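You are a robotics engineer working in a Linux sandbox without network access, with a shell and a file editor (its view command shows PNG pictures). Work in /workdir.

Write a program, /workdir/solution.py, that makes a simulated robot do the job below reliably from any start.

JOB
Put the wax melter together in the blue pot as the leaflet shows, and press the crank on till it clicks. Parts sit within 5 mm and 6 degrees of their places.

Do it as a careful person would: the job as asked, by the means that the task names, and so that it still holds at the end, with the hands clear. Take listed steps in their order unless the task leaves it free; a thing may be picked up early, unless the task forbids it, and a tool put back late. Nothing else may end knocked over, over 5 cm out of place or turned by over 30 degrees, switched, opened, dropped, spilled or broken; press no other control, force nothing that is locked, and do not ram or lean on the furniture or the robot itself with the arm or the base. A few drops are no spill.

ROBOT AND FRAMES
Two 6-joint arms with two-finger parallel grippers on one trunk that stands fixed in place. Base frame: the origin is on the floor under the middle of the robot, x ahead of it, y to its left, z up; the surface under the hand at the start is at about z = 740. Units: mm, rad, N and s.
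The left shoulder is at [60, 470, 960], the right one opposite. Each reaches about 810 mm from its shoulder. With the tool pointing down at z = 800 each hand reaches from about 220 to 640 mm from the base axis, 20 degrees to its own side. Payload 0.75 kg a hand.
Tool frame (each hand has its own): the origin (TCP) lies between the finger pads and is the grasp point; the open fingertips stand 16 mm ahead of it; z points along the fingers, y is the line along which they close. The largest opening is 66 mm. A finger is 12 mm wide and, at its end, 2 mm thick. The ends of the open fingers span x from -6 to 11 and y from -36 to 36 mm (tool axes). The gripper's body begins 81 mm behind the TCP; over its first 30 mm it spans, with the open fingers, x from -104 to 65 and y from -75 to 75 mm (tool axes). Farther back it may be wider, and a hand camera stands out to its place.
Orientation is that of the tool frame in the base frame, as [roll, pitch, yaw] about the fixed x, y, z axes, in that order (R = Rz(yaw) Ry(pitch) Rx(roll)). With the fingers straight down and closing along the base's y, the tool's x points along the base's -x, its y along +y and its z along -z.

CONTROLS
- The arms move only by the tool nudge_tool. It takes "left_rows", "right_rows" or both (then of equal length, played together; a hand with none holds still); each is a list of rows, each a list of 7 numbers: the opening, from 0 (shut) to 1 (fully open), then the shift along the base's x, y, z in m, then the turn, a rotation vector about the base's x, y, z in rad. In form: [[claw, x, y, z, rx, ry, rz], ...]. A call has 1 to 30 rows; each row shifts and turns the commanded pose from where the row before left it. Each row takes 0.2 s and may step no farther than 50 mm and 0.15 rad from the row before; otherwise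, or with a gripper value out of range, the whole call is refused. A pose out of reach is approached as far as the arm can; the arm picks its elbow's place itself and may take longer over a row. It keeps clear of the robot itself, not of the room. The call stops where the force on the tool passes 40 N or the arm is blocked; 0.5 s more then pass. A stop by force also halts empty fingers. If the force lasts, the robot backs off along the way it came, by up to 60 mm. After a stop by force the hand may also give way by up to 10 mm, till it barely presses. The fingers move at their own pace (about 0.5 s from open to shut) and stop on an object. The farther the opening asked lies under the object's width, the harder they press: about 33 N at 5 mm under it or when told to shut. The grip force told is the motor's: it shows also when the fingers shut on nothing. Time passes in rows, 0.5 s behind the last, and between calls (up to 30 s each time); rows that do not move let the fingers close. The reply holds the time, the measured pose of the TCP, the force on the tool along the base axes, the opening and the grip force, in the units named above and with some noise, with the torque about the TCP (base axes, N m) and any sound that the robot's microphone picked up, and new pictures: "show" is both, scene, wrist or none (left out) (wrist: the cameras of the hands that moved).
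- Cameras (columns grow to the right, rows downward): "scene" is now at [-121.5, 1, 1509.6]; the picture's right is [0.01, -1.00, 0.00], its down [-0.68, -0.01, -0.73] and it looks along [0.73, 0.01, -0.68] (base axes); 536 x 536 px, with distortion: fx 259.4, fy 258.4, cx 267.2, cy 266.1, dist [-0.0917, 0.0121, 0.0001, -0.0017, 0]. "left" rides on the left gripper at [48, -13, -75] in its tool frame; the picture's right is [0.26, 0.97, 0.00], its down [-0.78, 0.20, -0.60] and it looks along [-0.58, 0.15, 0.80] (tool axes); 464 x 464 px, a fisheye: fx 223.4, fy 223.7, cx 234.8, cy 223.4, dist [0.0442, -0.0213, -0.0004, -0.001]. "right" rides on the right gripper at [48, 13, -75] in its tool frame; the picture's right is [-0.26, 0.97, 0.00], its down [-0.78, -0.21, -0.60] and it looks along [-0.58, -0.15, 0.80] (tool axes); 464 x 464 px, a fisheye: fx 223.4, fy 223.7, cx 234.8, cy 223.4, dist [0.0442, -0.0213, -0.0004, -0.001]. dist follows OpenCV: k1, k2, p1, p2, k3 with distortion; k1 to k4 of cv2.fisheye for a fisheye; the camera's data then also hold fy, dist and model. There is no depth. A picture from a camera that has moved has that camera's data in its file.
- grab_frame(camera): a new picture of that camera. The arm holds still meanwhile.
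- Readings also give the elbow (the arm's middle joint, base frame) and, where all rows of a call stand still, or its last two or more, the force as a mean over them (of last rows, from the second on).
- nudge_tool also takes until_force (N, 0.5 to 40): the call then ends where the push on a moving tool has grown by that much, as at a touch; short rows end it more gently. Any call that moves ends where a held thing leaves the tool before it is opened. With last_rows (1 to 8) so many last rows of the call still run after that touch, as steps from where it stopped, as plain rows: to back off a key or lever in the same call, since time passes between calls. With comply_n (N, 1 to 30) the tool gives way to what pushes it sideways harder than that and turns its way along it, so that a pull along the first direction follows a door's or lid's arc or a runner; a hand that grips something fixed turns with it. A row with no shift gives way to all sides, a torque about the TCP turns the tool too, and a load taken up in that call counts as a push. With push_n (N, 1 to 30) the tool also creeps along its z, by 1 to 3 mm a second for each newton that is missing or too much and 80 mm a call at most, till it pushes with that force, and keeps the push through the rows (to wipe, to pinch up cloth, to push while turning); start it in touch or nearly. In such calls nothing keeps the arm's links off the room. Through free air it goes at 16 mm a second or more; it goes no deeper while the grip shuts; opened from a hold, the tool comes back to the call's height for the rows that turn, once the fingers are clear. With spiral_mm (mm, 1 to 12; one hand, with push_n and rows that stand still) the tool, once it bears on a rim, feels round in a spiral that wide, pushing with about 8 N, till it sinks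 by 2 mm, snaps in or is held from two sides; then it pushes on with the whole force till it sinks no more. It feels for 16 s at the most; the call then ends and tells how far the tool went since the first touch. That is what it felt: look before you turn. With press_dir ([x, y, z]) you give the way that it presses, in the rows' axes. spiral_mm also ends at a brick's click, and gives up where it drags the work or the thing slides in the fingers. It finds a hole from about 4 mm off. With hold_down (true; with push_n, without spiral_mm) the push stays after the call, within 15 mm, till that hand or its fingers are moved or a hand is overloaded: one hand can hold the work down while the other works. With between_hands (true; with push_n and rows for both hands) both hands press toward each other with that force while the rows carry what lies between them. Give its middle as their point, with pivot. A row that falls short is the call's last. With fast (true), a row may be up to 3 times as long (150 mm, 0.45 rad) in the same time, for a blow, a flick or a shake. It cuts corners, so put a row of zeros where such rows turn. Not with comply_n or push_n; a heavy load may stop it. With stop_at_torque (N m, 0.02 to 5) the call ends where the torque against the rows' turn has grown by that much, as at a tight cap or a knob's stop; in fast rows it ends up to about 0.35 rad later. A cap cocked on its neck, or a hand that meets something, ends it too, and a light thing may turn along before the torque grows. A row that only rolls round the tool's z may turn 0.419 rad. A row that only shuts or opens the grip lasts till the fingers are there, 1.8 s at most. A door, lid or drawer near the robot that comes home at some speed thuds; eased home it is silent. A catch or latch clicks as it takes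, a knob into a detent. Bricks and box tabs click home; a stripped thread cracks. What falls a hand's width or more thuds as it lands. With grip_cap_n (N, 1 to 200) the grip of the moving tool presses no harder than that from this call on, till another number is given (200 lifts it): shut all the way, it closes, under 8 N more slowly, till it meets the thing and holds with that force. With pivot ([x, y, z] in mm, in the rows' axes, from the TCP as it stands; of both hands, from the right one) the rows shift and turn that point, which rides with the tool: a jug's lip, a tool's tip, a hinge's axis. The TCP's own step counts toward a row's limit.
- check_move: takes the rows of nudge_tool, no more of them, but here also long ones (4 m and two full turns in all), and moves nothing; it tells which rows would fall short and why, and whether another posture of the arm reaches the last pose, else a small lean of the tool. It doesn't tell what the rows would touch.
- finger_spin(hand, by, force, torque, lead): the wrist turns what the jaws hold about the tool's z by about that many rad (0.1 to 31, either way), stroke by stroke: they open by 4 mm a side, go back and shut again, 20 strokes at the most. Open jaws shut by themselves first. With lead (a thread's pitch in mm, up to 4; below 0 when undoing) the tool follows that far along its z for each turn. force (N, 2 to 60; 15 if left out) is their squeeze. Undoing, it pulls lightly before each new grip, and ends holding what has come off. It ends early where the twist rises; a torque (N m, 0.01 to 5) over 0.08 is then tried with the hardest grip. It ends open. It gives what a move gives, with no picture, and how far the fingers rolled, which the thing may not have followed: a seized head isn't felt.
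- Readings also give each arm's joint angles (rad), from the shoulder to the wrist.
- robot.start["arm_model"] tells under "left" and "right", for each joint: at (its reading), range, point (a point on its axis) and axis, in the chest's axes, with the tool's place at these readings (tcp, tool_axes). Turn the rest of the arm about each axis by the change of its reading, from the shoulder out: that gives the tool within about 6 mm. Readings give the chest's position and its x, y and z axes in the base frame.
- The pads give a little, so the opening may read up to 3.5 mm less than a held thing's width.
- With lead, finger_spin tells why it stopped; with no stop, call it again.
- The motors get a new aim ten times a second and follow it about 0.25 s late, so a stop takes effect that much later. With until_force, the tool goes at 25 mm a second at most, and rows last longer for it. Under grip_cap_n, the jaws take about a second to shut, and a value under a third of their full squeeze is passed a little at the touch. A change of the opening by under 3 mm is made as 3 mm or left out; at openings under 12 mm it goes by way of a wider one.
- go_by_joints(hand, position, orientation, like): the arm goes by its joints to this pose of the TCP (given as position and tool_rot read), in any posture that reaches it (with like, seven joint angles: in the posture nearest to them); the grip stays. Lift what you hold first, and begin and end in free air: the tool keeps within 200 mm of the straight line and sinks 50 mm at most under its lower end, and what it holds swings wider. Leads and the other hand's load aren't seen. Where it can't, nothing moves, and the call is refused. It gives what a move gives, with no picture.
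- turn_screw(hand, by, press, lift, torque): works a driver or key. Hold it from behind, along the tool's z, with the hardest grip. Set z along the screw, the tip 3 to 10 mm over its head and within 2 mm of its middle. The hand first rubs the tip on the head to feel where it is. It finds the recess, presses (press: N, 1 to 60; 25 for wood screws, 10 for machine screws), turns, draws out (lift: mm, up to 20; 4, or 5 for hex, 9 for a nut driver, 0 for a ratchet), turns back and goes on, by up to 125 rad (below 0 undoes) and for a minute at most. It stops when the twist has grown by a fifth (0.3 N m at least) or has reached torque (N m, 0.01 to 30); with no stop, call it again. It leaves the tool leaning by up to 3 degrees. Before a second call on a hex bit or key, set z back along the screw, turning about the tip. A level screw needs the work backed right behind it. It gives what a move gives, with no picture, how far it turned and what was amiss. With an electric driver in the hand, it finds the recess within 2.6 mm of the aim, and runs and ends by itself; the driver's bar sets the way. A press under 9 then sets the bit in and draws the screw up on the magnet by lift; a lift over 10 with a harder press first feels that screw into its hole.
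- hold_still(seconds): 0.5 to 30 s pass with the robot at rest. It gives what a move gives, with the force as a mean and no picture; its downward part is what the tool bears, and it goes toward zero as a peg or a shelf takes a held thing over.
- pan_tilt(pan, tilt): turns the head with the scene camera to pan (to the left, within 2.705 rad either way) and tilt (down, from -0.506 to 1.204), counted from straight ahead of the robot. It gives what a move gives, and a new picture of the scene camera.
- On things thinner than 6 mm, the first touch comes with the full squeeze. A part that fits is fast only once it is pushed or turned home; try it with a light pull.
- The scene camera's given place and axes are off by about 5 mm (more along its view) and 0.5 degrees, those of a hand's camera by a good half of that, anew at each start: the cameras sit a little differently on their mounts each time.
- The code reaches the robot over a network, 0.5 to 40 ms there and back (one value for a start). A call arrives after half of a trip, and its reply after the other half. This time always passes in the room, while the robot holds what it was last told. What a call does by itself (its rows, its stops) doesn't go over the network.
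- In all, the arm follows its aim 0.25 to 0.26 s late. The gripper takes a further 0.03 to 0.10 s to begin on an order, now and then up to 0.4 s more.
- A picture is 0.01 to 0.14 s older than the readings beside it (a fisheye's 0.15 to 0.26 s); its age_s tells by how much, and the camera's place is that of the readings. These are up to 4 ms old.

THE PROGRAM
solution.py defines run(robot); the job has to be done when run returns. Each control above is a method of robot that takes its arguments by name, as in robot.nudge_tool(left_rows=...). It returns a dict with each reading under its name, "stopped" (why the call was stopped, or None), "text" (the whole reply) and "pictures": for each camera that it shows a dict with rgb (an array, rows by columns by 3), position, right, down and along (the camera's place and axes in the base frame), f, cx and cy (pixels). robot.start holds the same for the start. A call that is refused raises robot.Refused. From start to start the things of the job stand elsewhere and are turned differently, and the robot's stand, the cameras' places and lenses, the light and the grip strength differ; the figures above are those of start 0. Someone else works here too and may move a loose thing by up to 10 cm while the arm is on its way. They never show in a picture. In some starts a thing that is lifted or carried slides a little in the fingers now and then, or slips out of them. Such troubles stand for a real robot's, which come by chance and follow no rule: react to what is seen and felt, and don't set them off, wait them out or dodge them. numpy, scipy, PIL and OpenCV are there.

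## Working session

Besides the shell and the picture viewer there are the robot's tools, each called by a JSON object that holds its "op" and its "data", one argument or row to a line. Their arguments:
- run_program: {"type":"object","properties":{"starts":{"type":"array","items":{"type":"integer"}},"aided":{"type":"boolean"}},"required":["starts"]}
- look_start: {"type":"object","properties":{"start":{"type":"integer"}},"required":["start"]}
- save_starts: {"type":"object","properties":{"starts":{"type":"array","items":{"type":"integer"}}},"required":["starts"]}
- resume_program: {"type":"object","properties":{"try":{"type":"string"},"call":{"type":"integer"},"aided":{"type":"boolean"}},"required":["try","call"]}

Start 0 reads:
clock: 0.0
left_position: [273.3, 94.3, 1052.3]
left_tool_rot: [3.123, -0.012, 3.138]
left_ft_force: [-0.4, 0.2, -0.4]
left_torque: [0.01, 0.01, 0.01]
left_gripper_width: 66.0
left_gripper_force: 0.1
left_joint angles: [1.054, 0.269, 0.0, 1.239, 0.002, 1.656, 1.049]
left_elbow: [127.8, 351.1, 1232.8]
right_position: [323.4, -142.6, 1054.1]
right_tool_rot: [-3.126, -0.014, -3.136]
right_ft_force: [-0.7, 0.5, -0.7]
right_torque: [0.02, 0.0, -0.02]
right_gripper_width: 66.0
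right_gripper_force: 0.0
right_joint angles: [0.892, 0.225, 0.0, 1.299, 0.002, 1.641, 0.887]
right_elbow: [137.7, -373.0, 1238.9]
chest position: [-0.0, 0.1, 960.0]
chest axes: [[1.0, 0.0, 0.0], [0.0, 1.0, 0.0], [0.0, 0.0, 1.0]]
head pan, tilt: [0.012, 0.75]
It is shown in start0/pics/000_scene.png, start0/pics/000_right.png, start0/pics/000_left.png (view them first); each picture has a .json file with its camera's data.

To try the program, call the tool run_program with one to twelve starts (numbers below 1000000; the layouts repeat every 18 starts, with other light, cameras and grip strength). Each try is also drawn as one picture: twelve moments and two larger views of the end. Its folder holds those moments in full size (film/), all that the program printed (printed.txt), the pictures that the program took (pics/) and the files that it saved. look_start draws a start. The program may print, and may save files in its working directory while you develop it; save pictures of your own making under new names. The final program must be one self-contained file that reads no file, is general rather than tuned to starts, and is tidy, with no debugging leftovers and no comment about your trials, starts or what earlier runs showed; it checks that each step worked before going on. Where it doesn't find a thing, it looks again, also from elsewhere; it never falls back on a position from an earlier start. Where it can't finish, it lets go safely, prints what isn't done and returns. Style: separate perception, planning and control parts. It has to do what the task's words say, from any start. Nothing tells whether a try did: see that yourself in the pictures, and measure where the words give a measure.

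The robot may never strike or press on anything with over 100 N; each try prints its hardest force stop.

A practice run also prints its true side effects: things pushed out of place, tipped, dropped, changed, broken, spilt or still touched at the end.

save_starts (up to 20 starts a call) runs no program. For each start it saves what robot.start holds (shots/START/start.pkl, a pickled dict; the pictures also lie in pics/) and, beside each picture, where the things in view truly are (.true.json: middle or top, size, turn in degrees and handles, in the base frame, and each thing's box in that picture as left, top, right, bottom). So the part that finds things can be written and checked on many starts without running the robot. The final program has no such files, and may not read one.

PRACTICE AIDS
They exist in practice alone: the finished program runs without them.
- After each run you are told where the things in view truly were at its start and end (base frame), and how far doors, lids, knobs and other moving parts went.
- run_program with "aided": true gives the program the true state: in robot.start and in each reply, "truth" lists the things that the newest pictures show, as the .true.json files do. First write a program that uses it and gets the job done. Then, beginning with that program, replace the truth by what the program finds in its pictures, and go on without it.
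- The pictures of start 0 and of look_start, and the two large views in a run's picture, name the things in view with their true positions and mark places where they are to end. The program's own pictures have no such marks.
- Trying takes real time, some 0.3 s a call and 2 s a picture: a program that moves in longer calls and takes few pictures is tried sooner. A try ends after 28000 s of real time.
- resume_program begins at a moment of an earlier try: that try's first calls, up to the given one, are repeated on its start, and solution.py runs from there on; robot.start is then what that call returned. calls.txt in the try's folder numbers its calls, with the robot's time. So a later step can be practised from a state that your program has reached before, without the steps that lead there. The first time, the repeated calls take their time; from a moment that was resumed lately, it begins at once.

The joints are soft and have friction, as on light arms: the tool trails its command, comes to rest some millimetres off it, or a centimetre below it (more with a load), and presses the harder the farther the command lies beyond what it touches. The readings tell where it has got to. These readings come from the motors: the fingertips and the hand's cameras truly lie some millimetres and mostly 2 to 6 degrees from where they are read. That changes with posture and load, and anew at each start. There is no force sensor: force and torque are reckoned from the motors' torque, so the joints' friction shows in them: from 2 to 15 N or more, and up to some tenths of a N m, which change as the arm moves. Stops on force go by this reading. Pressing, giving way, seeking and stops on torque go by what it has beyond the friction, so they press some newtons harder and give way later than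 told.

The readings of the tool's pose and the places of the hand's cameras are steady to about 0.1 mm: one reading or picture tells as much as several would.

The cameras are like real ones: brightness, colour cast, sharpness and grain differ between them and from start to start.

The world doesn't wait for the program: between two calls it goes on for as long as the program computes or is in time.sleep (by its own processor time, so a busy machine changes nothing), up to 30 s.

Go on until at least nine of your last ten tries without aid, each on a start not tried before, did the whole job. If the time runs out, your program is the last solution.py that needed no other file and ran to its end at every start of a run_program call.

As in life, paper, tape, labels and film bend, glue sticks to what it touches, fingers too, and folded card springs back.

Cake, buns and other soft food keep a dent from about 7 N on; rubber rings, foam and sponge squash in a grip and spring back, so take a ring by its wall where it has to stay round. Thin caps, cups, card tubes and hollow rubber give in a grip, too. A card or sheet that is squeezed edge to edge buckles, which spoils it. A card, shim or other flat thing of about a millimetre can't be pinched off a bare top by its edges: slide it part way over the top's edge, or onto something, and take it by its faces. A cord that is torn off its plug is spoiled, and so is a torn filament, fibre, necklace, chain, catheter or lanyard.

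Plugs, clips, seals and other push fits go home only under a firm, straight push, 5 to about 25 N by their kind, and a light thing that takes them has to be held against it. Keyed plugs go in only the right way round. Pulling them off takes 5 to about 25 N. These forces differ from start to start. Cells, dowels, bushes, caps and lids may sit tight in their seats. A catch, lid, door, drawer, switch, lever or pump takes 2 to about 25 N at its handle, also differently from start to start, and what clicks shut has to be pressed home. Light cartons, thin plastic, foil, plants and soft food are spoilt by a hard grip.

```bash
cd /workdir; ls -laR . | head -50; cat start0/pics/*.json; nproc; free -g; python3 -c "import cv2, scipy, numpy; print(cv2.__version__, scipy.__version__, numpy.__version__)"; pip list 2>/dev/null
```

```text
.:
total 16
drwxr-xr-x  4 agent agent 4096 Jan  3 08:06 .
drwxr-xr-x 22 root  root  4096 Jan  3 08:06 ..
drwxr-xr-x  2 agent agent 4096 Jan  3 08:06 pics
drwxr-xr-x  3 agent agent 4096 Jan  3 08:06 start0

./pics:
total 8
drwxr-xr-x 2 agent agent 4096 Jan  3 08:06 .
drwxr-xr-x 4 agent agent 4096 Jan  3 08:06 ..

./start0:
total 12
drwxr-xr-x 3 agent agent 4096 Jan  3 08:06 .
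drwxr-xr-x 4 agent agent 4096 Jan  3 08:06 ..
drwxr-xr-x 2 agent agent 4096 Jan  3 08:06 pics

./start0/pics:
total 1040
drwxr-xr-x 2 agent agent   4096 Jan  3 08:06 .
drwxr-xr-x 3 agent agent   4096 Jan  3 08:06 ..
-rw-r--r-- 1 agent agent    271 Jan  1  1970 000_left.json
-rw-r--r-- 1 agent agent 329250 Jan  1  1970 000_left.png
-rw-r--r-- 1 agent agent    275 Jan  1  1970 000_right.json
-rw-r--r-- 1 agent agent 329695 Jan  1  1970 000_right.png
-rw-r--r-- 1 agent agent    273 Jan  1  1970 000_scene.json
-rw-r--r-- 1 agent agent 379025 Jan  1  1970 000_scene.png
{"position": [225.4, 79.8, 1128.0], "right": [-0.2513, 0.9676, 0.0229], "down": [0.7829, 0.1893, 0.5926], "along": [0.5691, 0.1668, -0.8051], "f": 223.4, "cx": 234.8, "cy": 223.4, "fy": 223.7, "dist": [0.0442, -0.0213, -0.0004, -0.001], "model": "fisheye", "age_s": 0.23}{"position": [276.3, -128.5, 1128.7], "right": [0.251, 0.9679, -0.0165], "down": [0.7842, -0.1934, 0.5897], "along": [0.5676, -0.1609, -0.8074], "f": 223.4, "cx": 234.8, "cy": 223.4, "fy": 223.7, "dist": [0.0442, -0.0213, -0.0004, -0.001], "model": "fisheye", "age_s": 0.177}{"position": [-121.5, 1.0, 1509.6], "right": [0.0117, -0.9999, 0.0], "down": [-0.6814, -0.0079, -0.7318], "along": [0.7318, 0.0085, -0.6815], "f": 259.4, "cx": 267.2, "cy": 266.1, "fy": 258.4, "dist": [-0.0917, 0.0121, 0.0001, -0.0017, 0], "model": "radial", "age_s": 0.09}2
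               total        used        free      shared  buff/cache   available
Mem:               3           0           3           0           0           3
Swap:              0           0           0
4.12.0 1.16.1 2.3.5
```

View /workdir/start0/pics/000_scene.png

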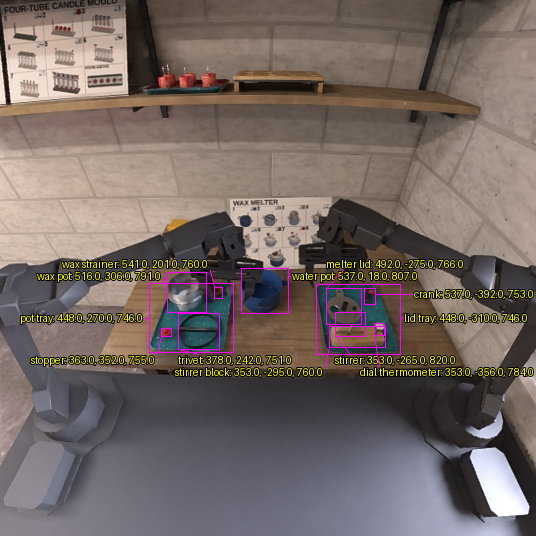

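View /workdir/start0/pics/000_right.png

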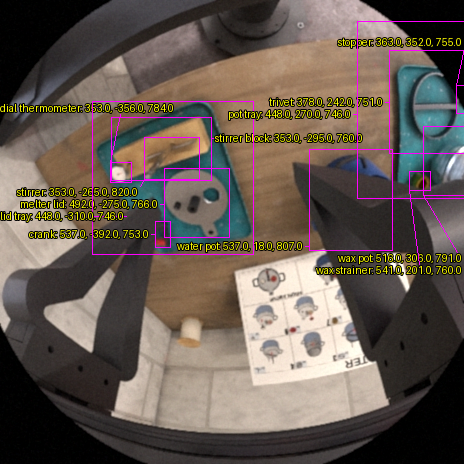

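View /workdir/start0/pics/000_left.png

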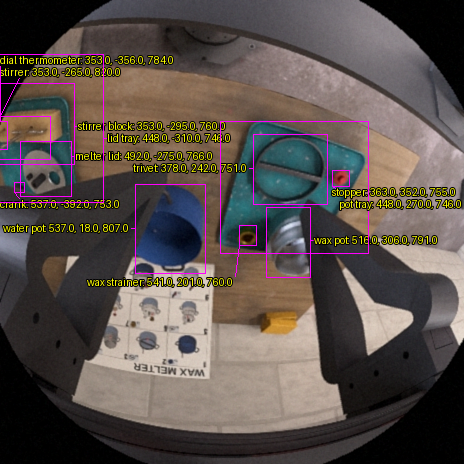

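{"op": "save_starts", "data": {
  "starts": [0,1,2,3,4,5,6,7,8,9,10,11,12,13,14,15,16,17]
}}

```text
shots/0: start.pkl, pics/000_scene.true.json, pics/000_right.true.json, pics/000_left.true.json
shots/1: start.pkl, pics/000_scene.true.json, pics/000_right.true.json, pics/000_left.true.json
shots/2: start.pkl, pics/000_scene.true.json, pics/000_right.true.json, pics/000_left.true.json
shots/3: start.pkl, pics/000_scene.true.json, pics/000_right.true.json, pics/000_left.true.json
shots/4: start.pkl, pics/000_scene.true.json, pics/000_right.true.json, pics/000_left.true.json
shots/5: start.pkl, pics/000_scene.true.json, pics/000_right.true.json, pics/000_left.true.json
shots/6: start.pkl, pics/000_scene.true.json, pics/000_right.true.json, pics/000_left.true.json
shots/7: start.pkl, pics/000_scene.true.json, pics/000_right.true.json, pics/000_left.true.json
shots/8: start.pkl, pics/000_scene.true.json, pics/000_right.true.json, pics/000_left.true.json
shots/9: start.pkl, pics/000_scene.true.json, pics/000_right.true.json, pics/000_left.true.json
shots/10: start.pkl, pics/000_scene.true.json, pics/000_right.true.json, pics/000_left.true.json
shots/11: start.pkl, pics/000_scene.true.json, pics/000_right.true.json, pics/000_left.true.json
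shots/12: start.pkl, pics/000_scene.true.json, pics/000_right.true.json, pics/000_left.true.json
shots/13: start.pkl, pics/000_scene.true.json, pics/000_right.true.json, pics/000_left.true.json
shots/14: start.pkl, pics/000_scene.true.json, pics/000_right.true.json, pics/000_left.true.json
shots/15: start.pkl, pics/000_scene.true.json, pics/000_right.true.json, pics/000_left.true.json
shots/16: start.pkl, pics/000_scene.true.json, pics/000_right.true.json, pics/000_left.true.json
shots/17: start.pkl, pics/000_scene.true.json, pics/000_right.true.json, pics/000_left.true.json
```

```bash
cd /workdir; ls shots/0 shots/0/pics; cat shots/0/pics/000_scene.true.json; python3 -c "
import pickle
s=pickle.load(open('shots/0/start.pkl','rb'))
for k,v in s.items():
    if k!='pictures': print(k,repr(v))
for k,v in s['pictures'].items():
    print(k,{a:b for a,b in v.items() if a!='rgb'})
"
```

```text
shots/0:
pics
start.pkl

shots/0/pics:
000_left.json
000_left.png
000_left.true.json
000_right.json
000_right.png
000_right.true.json
000_scene.json
000_scene.png
000_scene.true.json
{"time_s": 0.0, "things": [{"name": "water pot", "centre": [537.0, 18.0, 807.0], "size": [219.0, 172.0, 135.0], "yaw": -167.0, "tilt": 0, "foot_top_z": [740.0, 875.0], "box": [241, 268, 288, 313]}, {"name": "trivet", "centre": [378.0, 242.0, 751.0], "size": [138.0, 138.0, 15.0], "yaw": -90.0, "tilt": 0, "foot_top_z": [744.0, 759.0], "box": [178, 313, 219, 349]}, {"name": "wax pot", "centre": [516.0, 306.0, 791.0], "size": [141.0, 141.0, 95.0], "yaw": -90.0, "tilt": 0, "foot_top_z": [744.0, 839.0], "box": [167, 272, 206, 312]}, {"name": "stirrer", "centre": [353.0, -265.0, 820.0], "size": [94.0, 8.0, 142.0], "yaw": -90.0, "tilt": 0, "foot_top_z": [749.0, 891.0], "box": [335, 312, 365, 336]}, {"name": "melter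 lid", "centre": [492.0, -275.0, 766.0], "size": [128.0, 166.0, 45.0], "yaw": -90.0, "tilt": 0, "foot_top_z": [744.0, 789.0], "box": [326, 288, 361, 324]}, {"name": "wax strainer", "centre": [541.0, 201.0, 760.0], "size": [40.0, 40.0, 32.0], "yaw": -84.0, "tilt": 0, "foot_top_z": [744.0, 776.0], "box": [214, 287, 222, 298]}, {"name": "stopper", "centre": [363.0, 352.0, 755.0], "size": [34.0, 34.0, 22.0], "yaw": -90.0, "tilt": 0, "foot_top_z": [744.0, 766.0], "box": [161, 328, 171, 336]}, {"name": "dial thermometer", "centre": [353.0, -356.0, 784.0], "size": [30.0, 30.0, 71.0], "yaw": -90.0, "tilt": 1, "foot_top_z": [748.0, 820.0], "box": [374, 323, 384, 335]}, {"name": "crank", "centre": [537.0, -392.0, 753.0], "size": [20.0, 72.0, 36.0], "yaw": 17.0, "tilt": 88, "foot_top_z": [741.0, 766.0], "box": [364, 288, 375, 304]}, {"name": "stirrer block", "centre": [353.0, -295.0, 760.0], "size": [170.0, 55.0, 32.0], "yaw": -90.0, "tilt": 0, "foot_top_z": [744.0, 776.0], "box": [329, 326, 385, 347]}, {"name": "lid tray", "centre": [448.0, -310.0, 746.0], "size": [250.0, 300.0, 13.0], "yaw": -90.0, "tilt": 0, "foot_top_z": [740.0, 753.0], "box": [316, 284, 400, 354]}, {"name": "pot tray", "centre": [448.0, 270.0, 746.0], "size": [250.0, 300.0, 13.0], "yaw": -90.0, "tilt": 0, "foot_top_z": [740.0, 753.0], "box": [149, 283, 233, 352]}]}stopped None
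text 'clock: 0.0\nleft_position: [273.3, 94.3, 1052.3]\nleft_tool_rot: [3.123, -0.012, 3.138]\nleft_ft_force: [-0.4, 0.2, -0.4]\nleft_torque: [0.01, 0.01, 0.01]\nleft_gripper_width: 66.0\nleft_gripper_force: 0.1\nleft_joint angles: [1.054, 0.269, 0.0, 1.239, 0.002, 1.656, 1.049]\nleft_elbow: [127.8, 351.1, 1232.8]\nright_position: [323.4, -142.6, 1054.1]\nright_tool_rot: [-3.126, -0.014, -3.136]\nright_ft_force: [-0.7, 0.5, -0.7]\nright_torque: [0.02, 0.0, -0.02]\nright_gripper_width: 66.0\nright_gripper_force: 0.0\nright_joint angles: [0.892, 0.225, 0.0, 1.299, 0.002, 1.641, 0.887]\nright_elbow: [137.7, -373.0, 1238.9]\nchest position: [-0.0, 0.1, 960.0]\nchest axes: [[1.0, 0.0, 0.0], [0.0, 1.0, 0.0], [0.0, 0.0, 1.0]]\nhead pan, tilt: [0.012, 0.75]'
clock 0.0
left_position [273.3, 94.3, 1052.3]
left_tool_rot [3.123, -0.012, 3.138]
left_ft_force [-0.4, 0.2, -0.4]
left_torque [0.01, 0.01, 0.01]
left_gripper_width 66.0
left_gripper_force 0.1
left_joint angles [1.054, 0.269, 0.0, 1.239, 0.002, 1.656, 1.049]
left_elbow [127.8, 351.1, 1232.8]
right_position [323.4, -142.6, 1054.1]
right_tool_rot [-3.126, -0.014, -3.136]
right_ft_force [-0.7, 0.5, -0.7]
right_torque [0.02, 0.0, -0.02]
right_gripper_width 66.0
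right_gripper_force 0.0
right_joint angles [0.892, 0.225, 0.0, 1.299, 0.002, 1.641, 0.887]
right_elbow [137.7, -373.0, 1238.9]
chest position [-0.0, 0.1, 960.0]
chest axes [[1.0, 0.0, 0.0], [0.0, 1.0, 0.0], [0.0, 0.0, 1.0]]
head pan, tilt [0.012, 0.75]
arm_model {'left': {'at': [1.054, 0.26913, 0.0, 1.23953, 0.00157, 1.65649, 1.04912], 'range': [[-3.05433, 3.05433], [-1.81514, 1.22173], [0.0, 0.0], [0.03491, 3.10669], [-3.05433, 3.05433], [-1.8326, 2.19911], [-3.05433, 3.05433]], 'point': [[60.0, 470.0, -48.1], [60.0, 470.0, 0.0], [60.0, 470.0, 0.0], [127.8, 350.8, 273.4], [226.4, 177.2, 285.8], [275.7, 90.5, 292.0], [274.4, 92.5, 187.3]], 'axis': [[0.0, 0.0, -1.0], [0.8694, 0.4942, 0.0], [0.0, 0.0, 0.0], [0.8694, 0.4942, 0.0], [-0.4932, 0.8677, -0.0622], [0.8694, 0.4941, -0.0016], [0.013, -0.0197, 0.9997]], 'slides': [False, False, False, False, False, False, False], 'tcp': [273.2, 94.4, 92.3], 'tool_axes': [[-0.9999, 0.0039, 0.0123], [0.0042, 0.9998, 0.0196], [-0.0122, 0.0197, -0.9997]]}, 'right': {'at': [0.89256, 0.22445, 0.0, 1.298, 0.00209, 1.64009, 0.88628], 'range': [[-3.05433, 3.05433], [-1.81514, 1.22173], [0.0, 0.0], [0.03491, 3.10669], [-3.05433, 3.05433], [-1.8326, 2.19911], [-3.05433, 3.05433]], 'point': [[60.0, -470.0, -48.0], [60.0, -470.0, 0.0], [60.0, -470.0, 0.0], [138.3, -372.8, 279.2], [263.7, -217.2, 288.9], [326.4, -139.5, 293.7], [324.8, -141.1, 189.0]], 'axis': [[0.0, 0.0, 1.0], [-0.7786, 0.6275, 0.0], [0.0, 0.0, 0.0], [-0.7786, 0.6275, 0.0], [0.6267, 0.7777, 0.0482], [-0.7787, 0.6274, 0.002], [-0.0148, -0.0152, -0.9998]], 'slides': [False, False, False, False, False, False, False], 'tcp': [323.5, -142.5, 94.0], 'tool_axes': [[-0.9999, -0.0055, 0.0141], [-0.0057, 0.9999, -0.0151], [-0.014, -0.0152, -0.9998]]}}
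scene {'position': array([-1.2150e+02,  1.0000e+00,  1.5096e+03]), 'right': array([ 0.0117, -0.9999,  0.    ]), 'down': array([-0.6814, -0.0079, -0.7318]), 'along': array([ 0.7318,  0.0085, -0.6815]), 'f': 259.4, 'cx': 267.2, 'cy': 266.1, 'fy': 258.4, 'dist': array([-0.0917,  0.0121,  0.0001, -0.0017,  0.    ]), 'model': 'radial', 'age_s': 0.09}
right {'position': array([ 276.3, -128.5, 1128.7]), 'right': array([ 0.251 ,  0.9679, -0.0165]), 'down': array([ 0.7842, -0.1934,  0.5897]), 'along': array([ 0.5676, -0.1609, -0.8074]), 'f': 223.4, 'cx': 234.8, 'cy': 223.4, 'fy': 223.7, 'dist': array([ 0.0442, -0.0213, -0.0004, -0.001 ]), 'model': 'fisheye', 'age_s': 0.177}
left {'position': array([ 225.4,   79.8, 1128. ]), 'right': array([-0.2513,  0.9676,  0.0229]), 'down': array([0.7829, 0.1893, 0.5926]), 'along': array([ 0.5691,  0.1668, -0.8051]), 'f': 223.4, 'cx': 234.8, 'cy': 223.4, 'fy': 223.7, 'dist': array([ 0.0442, -0.0213, -0.0004, -0.001 ]), 'model': 'fisheye', 'age_s': 0.23}
```

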